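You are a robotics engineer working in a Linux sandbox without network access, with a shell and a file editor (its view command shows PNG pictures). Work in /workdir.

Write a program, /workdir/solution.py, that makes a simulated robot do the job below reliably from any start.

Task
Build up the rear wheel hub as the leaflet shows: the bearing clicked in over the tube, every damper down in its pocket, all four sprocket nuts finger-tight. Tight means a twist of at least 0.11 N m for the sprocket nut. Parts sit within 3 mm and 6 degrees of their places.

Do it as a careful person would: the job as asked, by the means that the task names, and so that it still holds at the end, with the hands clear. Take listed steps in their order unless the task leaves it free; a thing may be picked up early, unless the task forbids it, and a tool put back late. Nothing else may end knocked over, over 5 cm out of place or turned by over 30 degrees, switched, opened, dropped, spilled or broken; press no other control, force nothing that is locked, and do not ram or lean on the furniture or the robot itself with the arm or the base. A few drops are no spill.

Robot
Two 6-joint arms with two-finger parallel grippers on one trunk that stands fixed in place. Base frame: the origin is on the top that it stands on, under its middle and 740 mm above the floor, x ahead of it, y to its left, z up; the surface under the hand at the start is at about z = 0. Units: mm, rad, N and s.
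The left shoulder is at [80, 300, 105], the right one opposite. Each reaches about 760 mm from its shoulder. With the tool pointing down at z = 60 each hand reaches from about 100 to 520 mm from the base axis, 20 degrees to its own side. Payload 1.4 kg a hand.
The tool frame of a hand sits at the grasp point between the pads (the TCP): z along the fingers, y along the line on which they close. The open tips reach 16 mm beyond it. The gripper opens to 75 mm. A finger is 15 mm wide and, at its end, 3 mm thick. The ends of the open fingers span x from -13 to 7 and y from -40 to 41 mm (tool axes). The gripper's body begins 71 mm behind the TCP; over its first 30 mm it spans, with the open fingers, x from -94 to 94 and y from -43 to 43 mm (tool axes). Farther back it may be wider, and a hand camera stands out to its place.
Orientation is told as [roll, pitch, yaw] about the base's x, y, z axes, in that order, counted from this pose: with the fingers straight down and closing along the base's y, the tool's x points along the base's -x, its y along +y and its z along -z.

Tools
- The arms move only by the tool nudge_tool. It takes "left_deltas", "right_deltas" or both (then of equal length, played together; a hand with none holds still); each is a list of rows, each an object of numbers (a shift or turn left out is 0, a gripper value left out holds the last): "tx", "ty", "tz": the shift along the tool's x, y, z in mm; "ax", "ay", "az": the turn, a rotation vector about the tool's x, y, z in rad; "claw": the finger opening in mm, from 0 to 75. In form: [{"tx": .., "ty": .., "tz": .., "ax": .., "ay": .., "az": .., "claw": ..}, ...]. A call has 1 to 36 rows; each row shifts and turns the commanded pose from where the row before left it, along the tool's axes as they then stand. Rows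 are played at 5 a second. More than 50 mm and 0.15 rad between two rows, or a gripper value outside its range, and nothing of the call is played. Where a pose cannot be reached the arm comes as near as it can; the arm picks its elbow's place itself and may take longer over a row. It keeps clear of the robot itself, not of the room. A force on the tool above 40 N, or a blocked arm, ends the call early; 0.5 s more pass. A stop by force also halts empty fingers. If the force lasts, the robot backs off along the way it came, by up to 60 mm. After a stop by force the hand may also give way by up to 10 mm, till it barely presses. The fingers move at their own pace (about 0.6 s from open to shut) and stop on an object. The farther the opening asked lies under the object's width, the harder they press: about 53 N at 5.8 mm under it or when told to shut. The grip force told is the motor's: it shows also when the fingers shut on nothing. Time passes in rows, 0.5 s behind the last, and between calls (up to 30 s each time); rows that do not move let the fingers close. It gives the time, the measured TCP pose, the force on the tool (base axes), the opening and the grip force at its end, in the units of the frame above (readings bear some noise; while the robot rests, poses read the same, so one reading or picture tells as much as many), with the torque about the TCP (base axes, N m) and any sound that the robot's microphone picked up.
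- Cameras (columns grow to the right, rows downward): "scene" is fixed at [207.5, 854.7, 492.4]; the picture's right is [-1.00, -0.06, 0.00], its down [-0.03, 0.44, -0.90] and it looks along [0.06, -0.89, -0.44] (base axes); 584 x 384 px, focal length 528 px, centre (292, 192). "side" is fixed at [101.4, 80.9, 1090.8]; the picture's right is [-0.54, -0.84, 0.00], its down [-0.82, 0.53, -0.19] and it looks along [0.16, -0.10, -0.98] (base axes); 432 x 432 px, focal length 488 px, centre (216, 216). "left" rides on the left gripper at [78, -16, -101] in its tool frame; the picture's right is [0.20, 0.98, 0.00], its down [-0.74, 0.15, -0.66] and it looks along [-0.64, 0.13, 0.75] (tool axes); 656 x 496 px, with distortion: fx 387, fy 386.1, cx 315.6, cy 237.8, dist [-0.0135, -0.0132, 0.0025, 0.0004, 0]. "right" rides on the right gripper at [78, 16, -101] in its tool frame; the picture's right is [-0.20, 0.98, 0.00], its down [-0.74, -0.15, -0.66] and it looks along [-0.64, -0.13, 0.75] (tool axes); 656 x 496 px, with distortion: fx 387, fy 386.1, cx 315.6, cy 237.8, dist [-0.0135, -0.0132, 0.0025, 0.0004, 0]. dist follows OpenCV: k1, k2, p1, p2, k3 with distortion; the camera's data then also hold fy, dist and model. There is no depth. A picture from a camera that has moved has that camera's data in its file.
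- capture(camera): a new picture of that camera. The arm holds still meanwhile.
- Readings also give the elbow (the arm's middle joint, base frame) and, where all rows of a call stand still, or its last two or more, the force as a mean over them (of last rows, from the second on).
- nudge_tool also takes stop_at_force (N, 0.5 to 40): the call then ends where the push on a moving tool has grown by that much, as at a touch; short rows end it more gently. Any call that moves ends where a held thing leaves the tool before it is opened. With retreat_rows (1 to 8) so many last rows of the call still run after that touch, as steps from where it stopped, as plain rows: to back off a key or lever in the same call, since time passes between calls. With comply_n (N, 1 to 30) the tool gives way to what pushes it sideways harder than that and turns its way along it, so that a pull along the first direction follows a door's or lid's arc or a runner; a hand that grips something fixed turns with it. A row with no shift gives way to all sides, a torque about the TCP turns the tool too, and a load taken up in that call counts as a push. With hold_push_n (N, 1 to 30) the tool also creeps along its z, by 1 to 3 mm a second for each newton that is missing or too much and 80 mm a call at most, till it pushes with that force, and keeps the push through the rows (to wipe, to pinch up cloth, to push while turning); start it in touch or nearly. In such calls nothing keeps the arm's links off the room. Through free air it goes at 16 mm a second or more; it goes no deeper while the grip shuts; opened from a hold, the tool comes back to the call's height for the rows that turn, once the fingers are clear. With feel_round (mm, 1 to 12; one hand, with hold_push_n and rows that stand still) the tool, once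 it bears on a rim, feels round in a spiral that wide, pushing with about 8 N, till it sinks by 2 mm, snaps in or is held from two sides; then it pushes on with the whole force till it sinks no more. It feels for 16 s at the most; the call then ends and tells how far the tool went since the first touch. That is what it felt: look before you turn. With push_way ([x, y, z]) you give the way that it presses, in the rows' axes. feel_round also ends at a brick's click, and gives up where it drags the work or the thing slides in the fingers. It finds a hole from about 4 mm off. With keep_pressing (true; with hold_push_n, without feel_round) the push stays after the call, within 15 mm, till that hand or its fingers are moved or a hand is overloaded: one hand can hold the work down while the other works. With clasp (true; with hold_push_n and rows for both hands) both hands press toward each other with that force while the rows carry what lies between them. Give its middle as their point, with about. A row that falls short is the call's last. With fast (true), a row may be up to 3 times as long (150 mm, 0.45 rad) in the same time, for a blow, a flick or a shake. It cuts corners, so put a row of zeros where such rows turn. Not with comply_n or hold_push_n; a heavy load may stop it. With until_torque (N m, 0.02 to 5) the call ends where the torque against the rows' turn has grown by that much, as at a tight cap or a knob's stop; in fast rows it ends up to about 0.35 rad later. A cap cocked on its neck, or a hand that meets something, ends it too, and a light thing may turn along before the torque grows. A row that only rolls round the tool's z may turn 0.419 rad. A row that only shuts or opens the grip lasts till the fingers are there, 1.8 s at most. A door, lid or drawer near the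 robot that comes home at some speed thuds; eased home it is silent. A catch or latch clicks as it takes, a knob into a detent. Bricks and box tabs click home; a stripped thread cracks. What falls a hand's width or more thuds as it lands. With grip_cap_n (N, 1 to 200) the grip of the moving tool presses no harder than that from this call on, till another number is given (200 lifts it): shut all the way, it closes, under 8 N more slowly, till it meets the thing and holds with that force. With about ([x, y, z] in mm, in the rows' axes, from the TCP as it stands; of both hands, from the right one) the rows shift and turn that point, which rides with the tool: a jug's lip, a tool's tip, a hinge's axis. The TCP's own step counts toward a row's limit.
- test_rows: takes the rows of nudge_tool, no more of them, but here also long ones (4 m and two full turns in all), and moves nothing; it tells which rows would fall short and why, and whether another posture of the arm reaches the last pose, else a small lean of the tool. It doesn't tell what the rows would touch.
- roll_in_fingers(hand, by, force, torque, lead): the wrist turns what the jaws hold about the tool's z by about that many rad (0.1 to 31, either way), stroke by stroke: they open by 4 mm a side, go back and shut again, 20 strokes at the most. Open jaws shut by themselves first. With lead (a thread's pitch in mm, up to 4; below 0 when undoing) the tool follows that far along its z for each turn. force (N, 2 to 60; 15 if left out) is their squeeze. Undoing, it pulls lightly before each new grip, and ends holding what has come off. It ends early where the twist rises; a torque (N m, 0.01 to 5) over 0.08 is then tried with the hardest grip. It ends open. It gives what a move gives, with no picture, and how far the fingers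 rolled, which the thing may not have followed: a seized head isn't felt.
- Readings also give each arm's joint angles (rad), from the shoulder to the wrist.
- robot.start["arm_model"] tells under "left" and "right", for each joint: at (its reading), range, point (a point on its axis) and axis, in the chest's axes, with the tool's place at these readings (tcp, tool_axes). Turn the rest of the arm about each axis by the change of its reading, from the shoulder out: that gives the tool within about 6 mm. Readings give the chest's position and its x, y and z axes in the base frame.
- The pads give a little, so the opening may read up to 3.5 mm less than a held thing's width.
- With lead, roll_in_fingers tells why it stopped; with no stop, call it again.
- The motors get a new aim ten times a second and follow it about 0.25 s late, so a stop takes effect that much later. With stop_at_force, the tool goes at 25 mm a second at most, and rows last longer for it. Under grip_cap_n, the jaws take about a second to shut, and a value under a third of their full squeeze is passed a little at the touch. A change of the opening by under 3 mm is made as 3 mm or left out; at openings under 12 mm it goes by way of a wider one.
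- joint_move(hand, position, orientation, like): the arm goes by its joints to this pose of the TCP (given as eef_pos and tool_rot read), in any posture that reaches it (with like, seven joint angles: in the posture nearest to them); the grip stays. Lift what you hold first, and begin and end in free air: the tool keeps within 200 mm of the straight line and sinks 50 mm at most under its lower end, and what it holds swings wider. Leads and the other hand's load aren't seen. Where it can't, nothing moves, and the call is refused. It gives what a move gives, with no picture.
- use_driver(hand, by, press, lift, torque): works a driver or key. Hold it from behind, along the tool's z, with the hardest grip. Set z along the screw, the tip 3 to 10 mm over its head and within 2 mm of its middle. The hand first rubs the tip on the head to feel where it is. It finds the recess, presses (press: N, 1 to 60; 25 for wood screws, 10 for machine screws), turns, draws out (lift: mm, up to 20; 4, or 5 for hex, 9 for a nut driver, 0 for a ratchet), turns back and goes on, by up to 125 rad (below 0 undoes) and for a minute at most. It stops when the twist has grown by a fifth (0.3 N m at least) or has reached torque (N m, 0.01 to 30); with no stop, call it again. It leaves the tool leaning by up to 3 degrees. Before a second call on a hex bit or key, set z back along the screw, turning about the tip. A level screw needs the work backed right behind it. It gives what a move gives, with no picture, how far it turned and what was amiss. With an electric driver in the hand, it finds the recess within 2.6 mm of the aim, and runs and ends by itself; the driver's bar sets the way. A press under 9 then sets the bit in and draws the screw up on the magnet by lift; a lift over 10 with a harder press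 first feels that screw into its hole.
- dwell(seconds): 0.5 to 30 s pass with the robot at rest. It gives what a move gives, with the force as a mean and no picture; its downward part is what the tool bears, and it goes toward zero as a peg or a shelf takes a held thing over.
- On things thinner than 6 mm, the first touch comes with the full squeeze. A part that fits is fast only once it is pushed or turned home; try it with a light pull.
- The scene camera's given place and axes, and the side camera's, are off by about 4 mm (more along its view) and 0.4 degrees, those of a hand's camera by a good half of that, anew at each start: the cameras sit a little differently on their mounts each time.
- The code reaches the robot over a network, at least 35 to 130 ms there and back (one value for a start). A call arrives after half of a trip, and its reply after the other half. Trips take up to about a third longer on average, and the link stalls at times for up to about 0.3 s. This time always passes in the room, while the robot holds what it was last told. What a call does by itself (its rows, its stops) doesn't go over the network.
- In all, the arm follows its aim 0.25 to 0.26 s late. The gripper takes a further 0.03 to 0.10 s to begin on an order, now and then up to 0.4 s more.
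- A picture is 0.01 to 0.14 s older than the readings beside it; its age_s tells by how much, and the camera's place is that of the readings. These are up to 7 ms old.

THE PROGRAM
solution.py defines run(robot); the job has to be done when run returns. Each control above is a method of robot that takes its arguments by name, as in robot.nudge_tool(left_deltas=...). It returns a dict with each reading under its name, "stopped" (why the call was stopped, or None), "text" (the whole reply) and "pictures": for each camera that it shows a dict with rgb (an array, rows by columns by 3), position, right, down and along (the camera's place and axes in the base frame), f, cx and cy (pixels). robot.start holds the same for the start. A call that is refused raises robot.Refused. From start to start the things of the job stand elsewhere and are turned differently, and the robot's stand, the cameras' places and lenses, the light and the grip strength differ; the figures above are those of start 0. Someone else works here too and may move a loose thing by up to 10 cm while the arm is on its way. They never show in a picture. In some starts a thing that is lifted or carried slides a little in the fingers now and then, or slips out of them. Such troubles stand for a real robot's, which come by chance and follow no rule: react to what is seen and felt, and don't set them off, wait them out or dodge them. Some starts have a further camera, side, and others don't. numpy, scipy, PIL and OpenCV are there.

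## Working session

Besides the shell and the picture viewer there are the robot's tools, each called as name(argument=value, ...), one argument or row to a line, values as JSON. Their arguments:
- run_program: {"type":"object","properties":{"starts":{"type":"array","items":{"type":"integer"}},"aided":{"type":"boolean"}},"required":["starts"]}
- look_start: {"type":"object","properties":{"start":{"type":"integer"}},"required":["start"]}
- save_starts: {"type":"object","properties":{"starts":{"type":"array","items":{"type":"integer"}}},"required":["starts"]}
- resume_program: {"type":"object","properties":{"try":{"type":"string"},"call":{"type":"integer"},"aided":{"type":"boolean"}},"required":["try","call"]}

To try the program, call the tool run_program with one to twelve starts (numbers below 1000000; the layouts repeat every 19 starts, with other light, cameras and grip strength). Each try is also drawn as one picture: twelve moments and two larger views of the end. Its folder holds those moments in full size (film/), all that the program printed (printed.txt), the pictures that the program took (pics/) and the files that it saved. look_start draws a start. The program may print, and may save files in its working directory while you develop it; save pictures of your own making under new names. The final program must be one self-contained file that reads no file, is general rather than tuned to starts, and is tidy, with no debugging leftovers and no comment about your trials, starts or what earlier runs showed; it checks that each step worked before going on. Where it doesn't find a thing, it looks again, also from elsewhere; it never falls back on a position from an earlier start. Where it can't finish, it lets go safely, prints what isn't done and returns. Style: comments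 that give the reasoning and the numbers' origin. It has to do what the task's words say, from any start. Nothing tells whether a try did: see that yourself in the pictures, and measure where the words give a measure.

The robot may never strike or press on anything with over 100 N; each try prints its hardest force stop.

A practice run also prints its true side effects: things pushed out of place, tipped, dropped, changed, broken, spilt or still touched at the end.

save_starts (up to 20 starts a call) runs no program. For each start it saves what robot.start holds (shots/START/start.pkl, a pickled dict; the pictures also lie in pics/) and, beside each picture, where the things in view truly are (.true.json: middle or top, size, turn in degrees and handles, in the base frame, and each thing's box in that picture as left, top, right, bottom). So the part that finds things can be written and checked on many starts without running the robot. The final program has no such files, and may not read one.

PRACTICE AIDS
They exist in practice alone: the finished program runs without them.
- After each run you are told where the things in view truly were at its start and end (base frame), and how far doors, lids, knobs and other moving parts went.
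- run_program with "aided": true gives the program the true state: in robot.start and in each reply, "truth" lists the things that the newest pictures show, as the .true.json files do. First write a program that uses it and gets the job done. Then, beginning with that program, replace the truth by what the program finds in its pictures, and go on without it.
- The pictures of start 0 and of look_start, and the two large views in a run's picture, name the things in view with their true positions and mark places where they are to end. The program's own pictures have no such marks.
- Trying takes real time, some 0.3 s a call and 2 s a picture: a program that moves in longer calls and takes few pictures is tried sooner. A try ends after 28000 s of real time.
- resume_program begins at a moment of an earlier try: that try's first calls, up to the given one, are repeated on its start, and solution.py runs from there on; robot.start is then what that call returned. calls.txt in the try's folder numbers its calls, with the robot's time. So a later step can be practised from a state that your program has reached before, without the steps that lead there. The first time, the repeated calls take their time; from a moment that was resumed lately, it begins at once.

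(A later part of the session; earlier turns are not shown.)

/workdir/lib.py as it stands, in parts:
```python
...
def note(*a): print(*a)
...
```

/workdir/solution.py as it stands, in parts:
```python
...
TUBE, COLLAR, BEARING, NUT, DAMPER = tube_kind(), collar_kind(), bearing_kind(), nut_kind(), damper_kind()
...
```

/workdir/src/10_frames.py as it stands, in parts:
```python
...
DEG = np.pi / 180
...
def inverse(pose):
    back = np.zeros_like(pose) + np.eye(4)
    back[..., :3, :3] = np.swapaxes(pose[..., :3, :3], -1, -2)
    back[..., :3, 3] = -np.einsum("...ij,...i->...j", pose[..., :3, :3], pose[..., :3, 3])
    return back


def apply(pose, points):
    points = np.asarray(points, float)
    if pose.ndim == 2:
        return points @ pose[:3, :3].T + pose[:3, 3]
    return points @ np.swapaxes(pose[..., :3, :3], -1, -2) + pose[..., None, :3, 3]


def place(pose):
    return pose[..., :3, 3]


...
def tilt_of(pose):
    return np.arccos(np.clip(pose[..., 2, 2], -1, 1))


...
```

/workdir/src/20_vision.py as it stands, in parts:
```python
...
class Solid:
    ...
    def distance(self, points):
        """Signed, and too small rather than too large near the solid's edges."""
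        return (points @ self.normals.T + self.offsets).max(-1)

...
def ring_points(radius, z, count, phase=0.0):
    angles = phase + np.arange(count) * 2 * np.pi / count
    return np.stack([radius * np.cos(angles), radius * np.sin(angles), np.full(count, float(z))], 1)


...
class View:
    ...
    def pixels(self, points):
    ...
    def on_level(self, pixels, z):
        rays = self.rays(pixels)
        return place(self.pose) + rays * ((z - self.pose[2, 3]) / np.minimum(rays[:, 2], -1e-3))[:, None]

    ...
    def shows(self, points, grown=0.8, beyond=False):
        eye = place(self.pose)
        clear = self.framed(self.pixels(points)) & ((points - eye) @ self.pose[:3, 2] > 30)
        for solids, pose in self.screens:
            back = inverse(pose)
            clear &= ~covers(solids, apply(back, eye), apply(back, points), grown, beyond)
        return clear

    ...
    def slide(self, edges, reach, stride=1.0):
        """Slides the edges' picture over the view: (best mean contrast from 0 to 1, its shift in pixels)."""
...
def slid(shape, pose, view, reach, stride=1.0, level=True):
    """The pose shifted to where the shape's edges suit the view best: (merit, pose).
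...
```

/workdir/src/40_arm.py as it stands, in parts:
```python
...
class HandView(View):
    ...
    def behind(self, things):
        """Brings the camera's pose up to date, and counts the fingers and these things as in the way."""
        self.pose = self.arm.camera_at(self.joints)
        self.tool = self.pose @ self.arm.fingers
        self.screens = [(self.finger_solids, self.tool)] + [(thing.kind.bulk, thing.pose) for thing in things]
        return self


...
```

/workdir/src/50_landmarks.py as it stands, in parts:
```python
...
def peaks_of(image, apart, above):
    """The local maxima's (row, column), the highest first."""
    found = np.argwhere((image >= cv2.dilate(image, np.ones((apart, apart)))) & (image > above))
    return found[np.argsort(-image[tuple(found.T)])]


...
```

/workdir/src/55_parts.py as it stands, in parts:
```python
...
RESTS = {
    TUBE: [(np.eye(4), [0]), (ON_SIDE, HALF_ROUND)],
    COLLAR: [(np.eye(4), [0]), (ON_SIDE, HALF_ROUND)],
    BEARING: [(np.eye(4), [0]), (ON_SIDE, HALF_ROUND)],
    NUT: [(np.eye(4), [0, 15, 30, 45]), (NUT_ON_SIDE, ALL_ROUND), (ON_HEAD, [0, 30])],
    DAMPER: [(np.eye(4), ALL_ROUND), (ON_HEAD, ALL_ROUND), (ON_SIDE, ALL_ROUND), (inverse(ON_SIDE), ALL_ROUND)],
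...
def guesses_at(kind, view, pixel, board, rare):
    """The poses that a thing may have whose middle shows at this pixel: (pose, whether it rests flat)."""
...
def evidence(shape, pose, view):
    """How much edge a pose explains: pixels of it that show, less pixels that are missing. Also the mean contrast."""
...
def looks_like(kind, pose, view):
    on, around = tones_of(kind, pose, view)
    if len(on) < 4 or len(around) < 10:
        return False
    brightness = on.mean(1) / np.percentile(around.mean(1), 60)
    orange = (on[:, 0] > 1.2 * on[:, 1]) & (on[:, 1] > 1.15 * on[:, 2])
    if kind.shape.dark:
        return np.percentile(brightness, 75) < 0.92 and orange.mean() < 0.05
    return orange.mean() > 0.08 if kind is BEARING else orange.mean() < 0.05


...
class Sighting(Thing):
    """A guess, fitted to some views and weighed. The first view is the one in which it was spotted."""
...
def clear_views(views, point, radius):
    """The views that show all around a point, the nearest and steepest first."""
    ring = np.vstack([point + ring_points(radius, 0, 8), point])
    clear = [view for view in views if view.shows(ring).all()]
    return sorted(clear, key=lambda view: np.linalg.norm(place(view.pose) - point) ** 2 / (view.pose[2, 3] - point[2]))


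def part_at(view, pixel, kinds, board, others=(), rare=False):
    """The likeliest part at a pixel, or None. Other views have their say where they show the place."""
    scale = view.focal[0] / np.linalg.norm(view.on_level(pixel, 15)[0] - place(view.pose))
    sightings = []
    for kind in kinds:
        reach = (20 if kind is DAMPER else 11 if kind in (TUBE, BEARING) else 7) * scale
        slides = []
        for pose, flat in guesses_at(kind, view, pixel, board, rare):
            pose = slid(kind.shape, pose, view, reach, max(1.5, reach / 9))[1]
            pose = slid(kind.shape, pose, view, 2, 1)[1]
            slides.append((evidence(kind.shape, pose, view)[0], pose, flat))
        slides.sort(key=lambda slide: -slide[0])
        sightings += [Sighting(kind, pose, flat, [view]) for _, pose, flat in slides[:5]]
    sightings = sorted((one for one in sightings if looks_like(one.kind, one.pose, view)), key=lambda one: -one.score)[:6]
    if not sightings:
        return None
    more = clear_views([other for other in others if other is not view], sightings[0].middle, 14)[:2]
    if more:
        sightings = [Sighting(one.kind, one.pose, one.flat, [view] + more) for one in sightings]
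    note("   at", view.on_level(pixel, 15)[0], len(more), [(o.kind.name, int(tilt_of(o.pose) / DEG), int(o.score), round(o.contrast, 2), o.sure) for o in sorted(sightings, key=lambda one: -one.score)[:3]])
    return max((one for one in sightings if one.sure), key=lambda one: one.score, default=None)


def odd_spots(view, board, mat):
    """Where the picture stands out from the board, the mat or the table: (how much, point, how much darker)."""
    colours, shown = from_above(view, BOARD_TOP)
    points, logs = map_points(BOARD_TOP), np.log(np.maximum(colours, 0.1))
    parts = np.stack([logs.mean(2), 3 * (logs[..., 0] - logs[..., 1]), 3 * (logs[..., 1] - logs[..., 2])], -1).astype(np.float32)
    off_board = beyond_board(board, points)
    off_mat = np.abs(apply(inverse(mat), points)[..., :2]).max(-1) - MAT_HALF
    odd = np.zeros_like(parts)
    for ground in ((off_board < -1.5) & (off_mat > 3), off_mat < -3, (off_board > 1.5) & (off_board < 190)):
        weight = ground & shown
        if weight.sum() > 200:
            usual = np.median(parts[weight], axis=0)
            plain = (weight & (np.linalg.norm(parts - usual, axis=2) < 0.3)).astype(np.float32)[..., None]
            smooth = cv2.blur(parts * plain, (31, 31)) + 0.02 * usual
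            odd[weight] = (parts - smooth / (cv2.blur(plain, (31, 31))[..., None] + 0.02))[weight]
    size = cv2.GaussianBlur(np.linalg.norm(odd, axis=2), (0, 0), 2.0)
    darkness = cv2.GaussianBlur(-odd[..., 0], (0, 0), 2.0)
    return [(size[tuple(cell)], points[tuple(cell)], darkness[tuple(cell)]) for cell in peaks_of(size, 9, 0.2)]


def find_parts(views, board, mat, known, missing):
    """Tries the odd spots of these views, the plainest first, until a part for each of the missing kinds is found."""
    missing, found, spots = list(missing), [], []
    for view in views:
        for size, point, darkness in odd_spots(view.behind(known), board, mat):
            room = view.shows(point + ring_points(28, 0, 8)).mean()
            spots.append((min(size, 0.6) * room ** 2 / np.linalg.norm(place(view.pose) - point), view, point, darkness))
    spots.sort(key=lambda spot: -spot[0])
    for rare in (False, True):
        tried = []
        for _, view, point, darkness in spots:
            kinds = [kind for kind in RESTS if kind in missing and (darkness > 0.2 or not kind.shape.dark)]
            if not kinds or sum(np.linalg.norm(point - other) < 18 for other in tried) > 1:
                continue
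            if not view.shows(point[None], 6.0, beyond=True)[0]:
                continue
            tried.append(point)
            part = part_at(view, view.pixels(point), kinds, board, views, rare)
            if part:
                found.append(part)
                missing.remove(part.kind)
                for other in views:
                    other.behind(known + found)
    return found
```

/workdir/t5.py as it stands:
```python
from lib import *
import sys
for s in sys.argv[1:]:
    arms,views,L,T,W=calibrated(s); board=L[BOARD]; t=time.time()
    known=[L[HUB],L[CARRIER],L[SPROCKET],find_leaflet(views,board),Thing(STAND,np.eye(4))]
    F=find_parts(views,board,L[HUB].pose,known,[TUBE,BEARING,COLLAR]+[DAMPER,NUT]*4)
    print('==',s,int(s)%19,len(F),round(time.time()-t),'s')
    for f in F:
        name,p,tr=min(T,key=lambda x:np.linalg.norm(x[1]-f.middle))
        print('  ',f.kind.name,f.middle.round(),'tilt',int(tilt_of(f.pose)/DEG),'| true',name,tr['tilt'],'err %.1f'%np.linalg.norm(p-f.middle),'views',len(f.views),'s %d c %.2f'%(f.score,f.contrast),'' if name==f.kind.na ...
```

```bash
cd /workdir && python3 - <<'E'
p='src/55_parts.py'; s=open(p).read()
a=s.index('def part_at'); b=s.index('def odd_spots')
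s=s[:a]+'''def sightings_at(view, pixel, kinds, board, rare):
    """The likeliest few of all that may lie near a pixel."""
    scale = view.focal[0] / np.linalg.norm(view.on_level(pixel, 15)[0] - place(view.pose))
    sightings = []
    for kind in kinds:
        reach = {DAMPER: 22, TUBE: 18, BEARING: 12}.get(kind, 8) * scale
        slides = []
        for pose, flat in guesses_at(kind, view, pixel, board, rare):
            pose = slid(kind.shape, pose, view, reach, max(1.5, reach / 12))[1]
            pose = slid(kind.shape, pose, view, 2, 1)[1]
            slides.append((evidence(kind.shape, pose, view)[0], pose, flat))
        slides.sort(key=lambda slide: -slide[0])
        sightings += [Sighting(kind, pose, flat, [view]) for _, pose, flat in slides[:5]]
    return sorted((one for one in sightings if looks_like(one.kind, one.pose, view)), key=lambda one: -one.score)[:5]


def part_at(view, pixel, kinds, board, others=(), rare=False):
    """The likeliest part at a pixel, or None. Other views have their say where they show the place."""
    guesses = sightings_at(view, pixel, kinds, board, rare)
    if not guesses or guesses[0].contrast < 0.45:
        return None
    views = [view] + clear_views([other for other in others if other is not view], guesses[0].middle, 14)[:2]
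    sightings = [Sighting(one.kind, one.pose, one.flat, views) for one in guesses]
    for again in views[::-1]:
        best = max(sightings, key=lambda one: one.score)
        if not 0.45 < best.contrast < 0.7:
            break
        guesses = sightings_at(again, again.pixels(best.middle), kinds, board, rare)
        sightings += [Sighting(one.kind, one.pose, one.flat, views) for one in guesses]
    best = max(sightings, key=lambda one: one.score)
    note("   at", view.on_level(pixel, 15)[0], len(views), len(sightings), best.kind.name, int(tilt_of(best.pose) / DEG), int(best.score), round(best.contrast, 2), best.sure)
    return best if best.sure else None


'''+s[b:]
s=s.replace('''    return orange.mean() > 0.08 if kind is BEARING else orange.mean() < 0.05
''','''    return orange.mean() > 0.08 if kind is BEARING else orange.mean() < 0.05 and np.percentile(brightness, 90) > 0.7
''')
s=s.replace('''    return [(size[tuple(cell)], points[tuple(cell)], darkness[tuple(cell)]) for cell in peaks_of(size, 9, 0.2)]
''','''    # No part fills two fifths of a square of 100 mm; cloth and the table's edge do.
    crowded = cv2.blur((size > 0.2).astype(np.float32), (51, 51)) > 0.4 * cv2.blur(shown.astype(np.float32), (51, 51))
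    return [(size[cell], points[cell], darkness[cell]) for cell in map(tuple, peaks_of(size, 9, 0.2)) if not crowded[cell]]
''')
s=s.replace('(off_board > 1.5) & (off_board < 190)','(off_board > 1.5) & (off_board < 170)')
open(p,'w').write(s)
E
(python3 t5.py 29 23 24 25 26 > v/o1.txt 2>&1 & python3 t5.py 37 35 34 27 31 > v/o2.txt 2>&1; wait); grep -h -E '==|BAD' v/o1.txt v/o2.txt; grep -h -E 'tilt [1-9][0-9]|true [a-z]* [1-9]' v/o1.txt v/o2.txt; awk '/== 29/,/== 23/' v/o1.txt | grep ' at ' | head -70
```

```text
== 29 10 11 44 s
   tube [ 202. -190.   10.] tilt 89 | true nut 97 err 22.8 views 2 s 19 c 0.60 BAD
   nut [ 205. -220.   19.] tilt 99 | true nut 97 err 14.3 views 1 s 12 c 0.59 BAD
== 23 4 10 49 s
== 24 5 11 45 s
== 25 6 11 25 s
== 26 7 11 34 s
== 37 18 11 156 s
   damper [507.   3.  20.] tilt 51 | true damper 52 err 4.1 views 3 s 30 c 0.56 BAD
== 35 16 11 55 s
== 34 15 10 149 s
== 27 8 11 20 s
== 31 12 11 22 s
   nut [ 370. -292.   18.] tilt 0 | true damper 0 err 24.5 views 1 s 10 c 0.60 BAD
   nut [ 382. -300.   19.] tilt 99 | true damper 0 err 24.4 views 1 s 12 c 0.64 BAD
   damper [ 279. -226.   19.] tilt 15 | true damper 16 err 0.8 views 3 s 80 c 0.66 
   bearing [194. -45.  13.] tilt 20 | true bearing 21 err 0.9 views 3 s 79 c 0.71 
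   tube [ 202. -190.   10.] tilt 89 | true nut 97 err 22.8 views 2 s 19 c 0.60 BAD
   damper [492. 105.  18.] tilt 18 | true damper 36 err 2.3 views 3 s 67 c 0.65 
   nut [501. 207.   8.] tilt 100 | true nut 101 err 1.2 views 3 s 12 c 0.59 
   nut [ 205. -220.   19.] tilt 99 | true nut 97 err 14.3 views 1 s 12 c 0.59 BAD
   damper [ 452. -473.   16.] tilt 23 | true damper 24 err 0.7 views 3 s 59 c 0.68 
   tube [180. -44.   8.] tilt 89 | true tube 90 err 1.6 views 2 s 48 c 0.70 
   damper [ 369. -378.   17.] tilt 20 | true damper 22 err 0.5 views 3 s 66 c 0.67 
   damper [ 489. -192.   19.] tilt 34 | true damper 35 err 2.3 views 3 s 60 c 0.65 
   nut [ 479. -339.   19.] tilt 179 | true nut 0 err 1.5 views 3 s 21 c 0.71 
   nut [505. -28.   7.] tilt 100 | true nut 101 err 2.0 views 3 s 14 c 0.65 
   tube [ 176. -160.   10.] tilt 89 | true tube 90 err 1.3 views 3 s 47 c 0.71 
   bearing [192. -19.  12.] tilt 20 | true bearing 21 err 0.4 views 3 s 104 c 0.79 
   damper [ 278. -323.   19.] tilt 28 | true damper 30 err 1.6 views 3 s 48 c 0.58 
   collar [ 196. -235.   11.] tilt 90 | true collar 90 err 0.7 views 3 s 35 c 0.70 
   damper [507.   3.  20.] tilt 51 | true damper 52 err 4.1 views 3 s 30 c 0.56 BAD
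   damper [ 248. -429.   17.] tilt 22 | true damper 22 err 1.2 views 2 s 46 c 0.57 
   tube [ 126. -107.    9.] tilt 89 | true tube 90 err 0.7 views 3 s 35 c 0.63 
   damper [ 491. -352.   19.] tilt 19 | true damper 19 err 3.1 views 3 s 73 c 0.67 
   damper [ 242. -417.   19.] tilt 19 | true damper 19 err 2.2 views 1 s 68 c 0.68 
   bearing [ 202. -133.   12.] tilt 22 | true bearing 22 err 0.5 views 2 s 122 c 0.81 
   nut [ 382. -300.   19.] tilt 99 | true damper 0 err 24.4 views 1 s 12 c 0.64 BAD
   at [ 236.28 -352.92   15.  ] 2 5 collar 0 58 0.91 True
   at [455.   -77.84  15.  ] 3 5 damper 0 116 0.86 True
   at [ 201.88 -203.56   15.  ] 3 5 nut 0 34 0.83 True
   at [ 425.26 -196.83   15.  ] 3 5 damper 0 115 0.81 True
   at [ 460.19 -386.25   15.  ] 3 5 damper 0 107 0.85 True
   at [ 113.5  -109.49   15.  ] 3 1 bearing 0 79 0.71 True
   at [421.29  19.32  15.  ] 3 5 nut 0 21 0.74 True
   at [ 456.5  -477.84   15.  ] 3 20 damper 23 59 0.68 True
   at [ 291.71 -384.27   15.  ] 3 5 nut 0 27 0.84 True
   at [194.8  -44.06  15.  ] 2 5 tube 89 48 0.7 True
   at [ 215.23 -292.78   15.  ] 3 20 nut 99 5 0.49 False
   at [ 215.23 -314.56   15.  ] 3 5 nut 100 2 0.44 False
   at [305.79 287.59  15.  ] 3 5 nut 99 1 0.43 False
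   at [343.45 287.59  15.  ] 3 5 nut 99 -2 0.35 False
   at [460.1  289.17  15.  ] 3 5 nut 99 -3 0.35 False
   at [379.13 289.57  15.  ] 3 5 nut 99 0 0.4 False
   at [ 215.23 -292.78   15.  ] 3 20 nut 99 5 0.49 False
   at [ 215.23 -314.56   15.  ] 3 5 nut 100 2 0.44 False
   at [305.79 287.59  15.  ] 3 5 nut 99 1 0.43 False
   at [343.45 287.59  15.  ] 3 5 nut 99 -2 0.35 False
   at [460.1  289.17  15.  ] 3 5 nut 99 -3 0.35 False
   at [379.13 289.57  15.  ] 3 5 nut 99 0 0.4 False
```

```bash
cd /workdir && python3 - <<'E'
p='src/55_parts.py'; s=open(p).read()
a=s.index('def find_parts')
s=s[:a]+'''def overlap(thing, other):
    return any(solid.distance(apply(inverse(a.pose), np.vstack([apply(b.pose, b.kind.points), b.middle]))).min() < -1.5
               for a, b in ((thing, other), (other, thing)) for solid in a.kind.bulk)


def find_parts(views, board, mat, known, missing, rare=False):
    """Tries the odd spots of these views, the plainest first, until a part for each of the missing kinds is found.

    A faint sighting may be a shadow or a corner of something else, so it counts only after all the clear ones.
    """
    missing, found, faint, spots, tried = list(missing), [], [], [], []

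    def accept(part):
        if part.kind in missing and not any(overlap(part, other) for other in found):
            found.append(part)
            missing.remove(part.kind)

    for view in views:
        for size, point, darkness in odd_spots(view.behind(known), board, mat):
            room = view.shows(point + ring_points(28, 0, 8)).mean()
            spots.append((min(size, 0.6) * room ** 2 / np.linalg.norm(place(view.pose) - point), view, point, darkness))
    for _, view, point, darkness in sorted(spots, key=lambda spot: -spot[0]):
        kinds = [kind for kind in RESTS if kind in missing and (darkness > 0.2 or not kind.shape.dark)]
        if not kinds or sum(np.linalg.norm(point - other) < 18 for other in tried) > 1:
            continue
        if view.behind(known + found + [part for part in faint if len(part.views) > 2]).shows(point[None], 6.0, True)[0]:
            tried.append(point)
            part = part_at(view, view.pixels(point), kinds, board, [other.behind(known + found) for other in views], rare)
            if part and part.contrast > 0.66 and part.score > 15:
                accept(part)
            elif part:
                faint.append(part)
    for part in sorted(faint, key=lambda part: -(part.contrast - 0.5) * np.sqrt(len(part.views) * part.score)):
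        accept(part)
    return found
'''
open(p,'w').write(s)
E
(python3 t5.py 29 23 24 25 26 > v/o1.txt 2>&1 & python3 t5.py 37 35 34 27 31 > v/o2.txt 2>&1; wait); grep -h -E '==|BAD' v/o1.txt v/o2.txt; awk '/== 29/{exit} {print}' v/o1.txt | grep ' at ' | head -70
```

```text
== 29 10 11 68 s
== 23 4 10 47 s
== 24 5 11 53 s
== 25 6 11 42 s
== 26 7 11 28 s
== 37 18 10 146 s
== 35 16 11 73 s
== 34 15 10 74 s
== 27 8 11 19 s
== 31 12 11 34 s
   at [ 257.34 -140.22   15.  ] 3 5 collar 0 61 0.84 True
   at [ 277.15 -201.63   15.  ] 3 20 damper 15 80 0.66 True
   at [307.91 -55.98  15.  ] 2 5 damper 0 107 0.81 True
   at [188.94 -55.98  15.  ] 3 4 bearing 20 79 0.71 True
   at [ 401.95 -239.27   15.  ] 3 5 damper 0 88 0.73 True
   at [373.77  25.25  15.  ] 3 5 nut 0 21 0.75 True
   at [ 199.89 -211.54   15.  ] 2 15 tube 89 19 0.6 True
   at [170.87  28.28  15.  ] 3 20 tube 0 37 0.66 True
   at [486.56 109.64  15.  ] 3 20 damper 18 67 0.65 True
   at [135.18  71.9   15.  ] 2 15 nut 0 20 0.67 True
   at [496.48 204.83  15.  ] 3 20 nut 100 12 0.59 True
   at [ 222.26 -221.74   15.  ] 3 20 nut 100 14 0.59 True
   at [298.57 253.22  15.  ] 1 10 nut 100 7 0.6 True
```

```bash
cd /workdir
ls runs/006_start3; cat runs/006_start3/calls.txt | head -30; sed -n '/^def run/,$p' runs/006_start3/solution.py | head -70; wc runs/006_start3/*.txt
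```

```text
calls.txt
film
film.png
log.txt
pics
printed.txt
solution.py
1 1.4 s nudge_tool
2 2.5 s nudge_tool
3 3.7 s nudge_tool
4 4.9 s nudge_tool
5 5.6 s nudge_tool
6 6.4 s nudge_tool
7 7.2 s nudge_tool
8 7.9 s nudge_tool
9 8.7 s nudge_tool
10 9.4 s nudge_tool
11 10.2 s nudge_tool
12 10.9 s nudge_tool
13 11.7 s nudge_tool
14 12.4 s nudge_tool
15 13.2 s nudge_tool
16 13.9 s nudge_tool
17 14.7 s nudge_tool
18 15.5 s nudge_tool
19 16.2 s nudge_tool
20 17.0 s nudge_tool
21 17.7 s nudge_tool
22 18.5 s nudge_tool
23 19.2 s nudge_tool
24 20.0 s nudge_tool
25 20.7 s nudge_tool
26 21.5 s nudge_tool
27 22.2 s nudge_tool
28 23.0 s nudge_tool
29 23.8 s nudge_tool
30 24.5 s nudge_tool
def run(robot):
    A=Arm(robot,'right'); out=open('log.txt','w')
    def show(tag): print(tag,round(A.r['time_s'],1),'cmd',A.cp.round(1),'err',(A.p-A.cp).round(1),'rot',np.degrees(Rot.from_matrix(A.R@A.cR.T).as_rotvec()).round(2),'F',A.F,'T',A.T,file=out)
    A.line([380,-430,110],claw=0,show=False); show('go')
    for i in range(3): A.play([(A.cp,A.cR)]*3,show=False); show('still')
    for ax in range(3):
        for sg in (1,-1):
            for i in range(6): A.line(A.cp+np.eye(3)[ax]*.4*sg,show=False); show('step%d%+d'%(ax,sg))
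    for k in range(4):
        A.line(A.cp+[[15,0,0],[0,15,0],[-15,0,0],[0,-15,0]][k],show=False); show('big')
        p=A.cp.copy()
        A.play([(p+np.array([np.cos(i*2.4),np.sin(i*2.4),(-1)**i*.7])*3*(1-i/10),A.cR) for i in range(11)],show=False); show(' dither')
    A.line([380,-430,45],show=False); show('low')
    for i in range(32):
        A.line(A.cp-[0,0,1.5],show=False); show('down')
        if A.F[2]>28: break
    for i in range(3): A.play([(A.cp,A.cR)]*5,show=False); show('still')
    for i in range(5): A.line(A.cp+[0,1.5,0],show=False); show('side')
    for i in range(6): A.line(A.cp+[0,0,2],show=False); show('up')
    A.line(A.cp+[0,0,40],show=False)
    r=robot.test_rows(right_deltas=[{'tz':1}]); print(r['text'],file=out)
    r=robot.nudge_tool(right_deltas=[{'tz':40},{'tz':20}],stop_at_force=6); print(r['text'],file=out)
    r=robot.nudge_tool(right_deltas=[{'tz':0}]*5,hold_push_n=10); print(r['text'],file=out)
    r=robot.nudge_tool(right_deltas=[{'tz':0}]*5); print(r['text'],file=out)
    r=robot.nudge_tool(right_deltas=[{'tz':0}]*5,hold_push_n=15,feel_round=3); print(r['text'],file=out)
    r=robot.nudge_tool(right_deltas=[{'tz':-20}]); print(r['text'],file=out)
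    out.close()
  100   400  2083 runs/006_start3/calls.txt
  202  2898 15788 runs/006_start3/log.txt
    0     0     0 runs/006_start3/printed.txt
  302  3298 17871 total
```

```bash
cd /workdir && sed -n 1,62p runs/006_start3/log.txt | cut -c1-120; grep -n -A40 'every row' runs/006_start3/log.txt | grep -v left_ | grep -v chest | cut -c1-250 | head -30; tail -60 runs/006_start3/log.txt | grep -v -E 'left_|chest|elbow|joint|right_' | cut -c1-300
```

```text
go 1.4 cmd [ 380. -430.  110.] err [-0.6 -0.1  0.8] rot [-0.23  0.17 -0.06] F [-5.9  2.3 -2. ] T [ 0.02  0.07 -0.1 ]
still 2.5 cmd [ 380. -430.  110.] err [-0.8 -0.3  0.9] rot [-0.23  0.23 -0.17] F [-2.3 -0.2 -1.4] T [-0.01  0.04 -0.01]
still 3.7 cmd [ 380. -430.  110.] err [-0.8 -0.3  0.9] rot [-0.23  0.23 -0.17] F [-2.4  0.  -0.6] T [ 0.01  0.03 -0.03]
still 4.9 cmd [ 380. -430.  110.] err [-0.7 -0.3  0.9] rot [-0.23  0.23 -0.17] F [-2.5  0.8 -1.2] T [0.02 0.   0.  ]
step0+1 5.6 cmd [ 380.4 -430.   110. ] err [-1.1 -0.3  0.9] rot [-0.23  0.23 -0.17] F [-1.7  0.3 -0.7] T [ 0.    0.02 -0
step0+1 6.4 cmd [ 380.8 -430.   110. ] err [-1.3 -0.5  0.5] rot [-0.23  0.29 -0.17] F [-2.7  1.  -0.6] T [-0.03  0.05 -0
step0+1 7.2 cmd [ 381.2 -430.   110. ] err [-1.1 -0.6 -0.3] rot [-0.23  0.29 -0.06] F [-3.1  1.  -0.7] T [-0.02  0.   -0
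step0+1 7.9 cmd [ 381.6 -430.   110. ] err [-1.4 -0.6 -0.2] rot [-0.23  0.29 -0.06] F [-2.3  0.4 -1. ] T [-0.07  0.03 -0
step0+1 8.7 cmd [ 382. -430.  110.] err [-1.8 -0.6 -0.2] rot [-0.23  0.29 -0.06] F [-2.4  0.  -0.3] T [-0.03  0.03  0.02
step0+1 9.4 cmd [ 382.4 -430.   110. ] err [-0.4 -0.6 -0.1] rot [-0.34  0.12 -0.06] F [ 0.2 -0.9  2.2] T [-0.02  0.02 -0
step0-1 10.2 cmd [ 382. -430.  110.] err [ 0.  -0.5 -0.1] rot [-0.34  0.12 -0.06] F [-0.7  0.2  1.2] T [-0.01  0.02  0.0
step0-1 10.9 cmd [ 381.6 -430.   110. ] err [-0.7  0.  -0.5] rot [-0.23  0.23 -0.06] F [ 6.  -1.5  1.7] T [-0.04  0.04  
step0-1 11.7 cmd [ 381.2 -430.   110. ] err [-0.6 -0.5 -0.6] rot [-0.17  0.34 -0.06] F [ 3.4 -1.4  1.5] T [-0.03  0.02 -
step0-1 12.4 cmd [ 380.8 -430.   110. ] err [-0.3 -0.5 -0.6] rot [-0.17  0.34 -0.06] F [ 2.8 -0.1  1.9] T [-0.03 -0.01 -
step0-1 13.2 cmd [ 380.4 -430.   110. ] err [-0.2 -0.2 -0.1] rot [-0.17  0.34 -0.06] F [-1.9  0.8 -0.3] T [-0.07 -0.01  
step0-1 13.9 cmd [ 380. -430.  110.] err [ 0.3 -0.3  0. ] rot [-0.17  0.23 -0.06] F [ 0.4 -0.6  0.2] T [ 0.   -0.01 -0.0
step1+1 14.7 cmd [ 380.  -429.6  110. ] err [ 0.3 -0.7  0. ] rot [-0.17  0.23 -0.06] F [ 0.4 -0.5 -0.4] T [ 0.03  0.02 -
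step1+1 15.5 cmd [ 380.  -429.2  110. ] err [-0.5 -0.6 -1.1] rot [-0.17  0.34 -0.06] F [ 3.6 -1.   1.1] T [-0.01  0.02  
step1+1 16.2 cmd [ 380.  -428.8  110. ] err [-0.4 -0.9 -0.9] rot [-0.17  0.34  0.06] F [ 0.  -0.3 -2. ] T [-0.03 -0.01 -
step1+1 17.0 cmd [ 380.  -428.4  110. ] err [-0.4 -1.3 -0.8] rot [-0.17  0.34  0.06] F [ 0.8  0.6 -0.3] T [-0.03  0.05  
step1+1 17.7 cmd [ 380. -428.  110.] err [-0.7 -0.5 -0.8] rot [-0.23  0.29  0.12] F [ 4.3 -2.3  1. ] T [-0.03  0.04  0. 
step1+1 18.5 cmd [ 380.  -427.6  110. ] err [-0.7 -0.8 -0.8] rot [-0.23  0.29  0.12] F [ 2.5 -1.1  0.3] T [0.03 0.01 0.0
step1-1 19.2 cmd [ 380. -428.  110.] err [-0.8 -0.4 -0.8] rot [-0.23  0.29  0.12] F [ 3.  -1.2  0. ] T [ 0.02 -0.01 -0.0
step1-1 20.0 cmd [ 380.  -428.4  110. ] err [-0.8  0.  -0.8] rot [-0.23  0.29  0.12] F [ 2.1 -1.7  0. ] T [-0.02  0.05  
step1-1 20.7 cmd [ 380.  -428.8  110. ] err [-1.6 -0.3 -1.1] rot [-0.23  0.29  0.  ] F [ 2.7 -0.5  0.5] T [-0.03  0.05  
step1-1 21.5 cmd [ 380.  -429.2  110. ] err [-0.4 -0.4  0. ] rot [-0.23  0.12  0.  ] F [-2.3  1.1 -0.9] T [-0.05 -0.02  
step1-1 22.2 cmd [ 380.  -429.6  110. ] err [-0.4  0.   0. ] rot [-0.23  0.12  0.  ] F [-0.9  0.6 -0.3] T [-0.01  0.02 -
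step1-1 23.0 cmd [ 380. -430.  110.] err [ 0.2 -0.4  0.3] rot [-0.34  0.   -0.06] F [-2.6  2.2 -1.4] T [-0.07  0.    0. 
step2+1 23.8 cmd [ 380.  -430.   110.4] err [ 0.2 -0.4 -0.1] rot [-0.34  0.   -0.06] F [-3.9  1.  -0.8] T [-0.04  0.03 -
step2+1 24.5 cmd [ 380.  -430.   110.8] err [ 0.  -0.2 -0.5] rot [-0.34  0.   -0.06] F [ 1.  -0.1  0.8] T [-0.04  0.02  
step2+1 25.3 cmd [ 380.  -430.   111.2] err [ 0.  -0.2 -0.9] rot [-0.34  0.   -0.06] F [ 1.5 -0.6  0.3] T [-0.03  0.01  
step2+1 26.0 cmd [ 380.  -430.   111.6] err [ 0.3 -0.8 -0. ] rot [-0.34  0.   -0.06] F [-3.1  1.3 -1. ] T [-0.02  0.02 -
step2+1 26.8 cmd [ 380. -430.  112.] err [ 0.3 -0.8 -0.3] rot [-0.34  0.   -0.06] F [-2.9  1.2 -1.6] T [-0.03 -0.06  0.0
step2+1 27.5 cmd [ 380.  -430.   112.4] err [ 0.6 -0.6  0.1] rot [-0.34  0.   -0.06] F [-5.8  3.2 -2. ] T [-0.05  0.03 -
step2-1 28.3 cmd [ 380. -430.  112.] err [-0.3 -0.1 -0. ] rot [-0.23  0.17 -0.06] F [ 2.1 -0.2  0.9] T [-0.03  0.04  0. 
step2-1 29.1 cmd [ 380.  -430.   111.6] err [-0.3 -0.1  0.4] rot [-0.23  0.17 -0.06] F [ 1.  -0.6  1.2] T [-0.03  0.02 -
step2-1 29.8 cmd [ 380.  -430.   111.2] err [-0.1  0.2  0.4] rot [-0.23  0.17  0.  ] F [ 0.9 -0.5  0.7] T [-0.04  0.04 -
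step2-1 30.6 cmd [ 380.  -430.   110.8] err [-0.1  0.2  0.8] rot [-0.23  0.17  0.  ] F [ 0.5 -0.2  0.2] T [-0.05  0.03  
step2-1 31.3 cmd [ 380.  -430.   110.4] err [-0.8 -0.3  0.3] rot [-0.23  0.29 -0.11] F [ 1.7 -0.5  1.5] T [-0.01  0.03 -
step2-1 32.1 cmd [ 380. -430.  110.] err [-0.7  0.2  0. ] rot [-0.23  0.29  0.  ] F [ 2.1 -1.6  0.7] T [-0.02  0.05 -0.0
big 32.8 cmd [ 395. -430.  110.] err [-0.4 -0.9  0.3] rot [-0.29  0.    0.11] F [-6.9  2.9 -2.8] T [-0.04 -0.01  0.  ]
 dither 35.6 cmd [ 395. -430.  110.] err [-0.3 -0.3 -1.4] rot [-0.23  0.34  0.06] F [-1.5 -0.3 -0.6] T [-0.01  0.01 -0.0
big 36.3 cmd [ 395. -415.  110.] err [-0.1 -0.2 -2.4] rot [-0.11  0.34  0.11] F [ 3.5 -0.9  2.1] T [-0.02  0.07  0.02]
 dither 39.1 cmd [ 395. -415.  110.] err [ 0.2 -0.8 -1. ] rot [-0.23  0.23  0.06] F [ 2.9 -1.5  0.9] T [-0.01  0.03 -0.0
big 39.8 cmd [ 380. -415.  110.] err [ 0.6  0.  -1.1] rot [-0.23  0.23 -0.06] F [ 5.6 -1.6  1.2] T [-0.01  0.04 -0.01]
 dither 42.6 cmd [ 380. -415.  110.] err [ 0.5 -0.9 -0.7] rot [-0.23  0.12  0.06] F [-0.9  0.  -0.3] T [-0.02  0.01  0.0
big 43.4 cmd [ 380. -430.  110.] err [-0.7 -0.4  0. ] rot [-0.29  0.   -0.17] F [-3.5  1.7 -1.4] T [-0.04 -0.04 -0.03]
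 dither 46.1 cmd [ 380. -430.  110.] err [-0.2 -0.3 -1.2] rot [-0.23  0.29  0.  ] F [-0.9  1.   0.4] T [-0.03  0.02  0.0
low 47.1 cmd [ 380. -430.   45.] err [ 0.6 -0.1 -0.9] rot [-0.29  0.    0.17] F [ 2.  -1.3  1. ] T [0.   0.04 0.03]
down 47.8 cmd [ 380.  -430.    43.5] err [ 0.5  0.2 -0.8] rot [-0.23  0.12  0.17] F [-0.3 -0.5  1.4] T [-0.01  0.05  0.0
down 48.6 cmd [ 380. -430.   42.] err [ 0.  -0.5 -0.3] rot [-0.23  0.12  0.06] F [-0.1  0.2  0.5] T [0.01 0.06 0.01]
down 49.3 cmd [ 380.  -430.    40.5] err [ 0.3 -0.3  0.1] rot [-0.23  0.12  0.06] F [-0.6  0.4  0.7] T [-0.05  0.02  0. 
down 50.1 cmd [ 380. -430.   39.] err [ 0.2 -0.7 -0.3] rot [-0.23  0.12  0.06] F [0.2 0.1 1.1] T [0.   0.03 0.01]
down 50.9 cmd [ 380.  -430.    37.5] err [-0.3  0.3 -0.2] rot [-0.23  0.17  0.  ] F [ 0.9 -0.8  1. ] T [-0.02  0.01  0.0
down 51.6 cmd [ 380. -430.   36.] err [-0.2  0.1  0.2] rot [-0.23  0.12  0.11] F [ 0.  -0.5  1.1] T [0.03 0.01 0.  ]
down 52.4 cmd [ 380.  -430.    34.5] err [0.1 0.3 0.7] rot [-0.23  0.17  0.11] F [-0.3 -0.4  0.6] T [-0.04  0.02  0.  ]
down 53.1 cmd [ 380. -430.   33.] err [ 0.6 -0.3 -0.1] rot [-0.23  0.17  0.  ] F [-2.2  1.4 -0.2] T [-0.04  0.03  0.02]
down 53.9 cmd [ 380.  -430.    31.5] err [ 0.4 -0.4 -0.7] rot [-0.23  0.17  0.  ] F [-3.5  1.   0.6] T [-0.01  0.06  0.0
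down 54.6 cmd [ 380. -430.   30.] err [ 0.4 -0.2  0.1] rot [-0.23  0.17  0.  ] F [-0.5  0.9  0.7] T [-0.01  0.03  0.  ]
down 55.4 cmd [ 380.  -430.    28.5] err [-0.2 -0.6  0.3] rot [-0.23  0.17  0.  ] F [-0.4  0.1  0.7] T [-0.02  0.04  0. 
down 56.1 cmd [ 380. -430.   27.] err [ 0.2 -0.4 -0.5] rot [-0.23  0.17  0.  ] F [-0.7  0.4  1.1] T [-0.01  0.02  0.02]
down 56.9 cmd [ 380.  -430.    25.5] err [ 0.6 -0.5 -0.6] rot [-0.23  0.17  0.  ] F [ 3.8 -1.1 -0.4] T [-0.06  0.1   0.0
94:every row is in reach
95-time_s: 86.0
104-right_eef_pos: [379.1, -422.4, 16.5]
105-right_tool_rot: [-0.007, 0.005, -0.002]
106-right_contact_force: [-4.0, 0.7, 0.4]
107-right_ft_torque: [0.0, -0.01, 0.0]
108-right_gripper_width: 0.0
109-right_gripper_force: 40.1
110-right_joint angles: [-0.323, 0.494, 0.0, 1.644, 1.005, 1.578, -0.321]
111-right_elbow: [198.0, -346.1, 338.0]
112-right joints allow a turn about the tool's z of: [2.443, -1.745]
115-stopped in row 2 (right hand): the force on the tool changed by as much as was asked; the commanded pose now lies on the row's line, as far along as the tool got
116-time_s: 87.5
126-right_eef_pos: [379.1, -422.2, 15.2]
127-right_tool_rot: [-0.007, 0.003, 0.0]
128-right_contact_force: [3.2, -1.5, 11.9]
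129-right_mean force: [3.38, -1.43, 10.77]
130-right_ft_torque: [0.06, 0.04, 0.0]
131-right_gripper_width: 0.0
132-right_gripper_force: 40.5
133-right_joint angles: [-0.321, 0.492, 0.0, 1.651, 1.0, 1.578, -0.321]
134-right_elbow: [197.0, -345.9, 337.9]
time_s: 105.9
the right tool went since the first touch: [0.1, 0.1, 0.0]
time_s: 106.7
```

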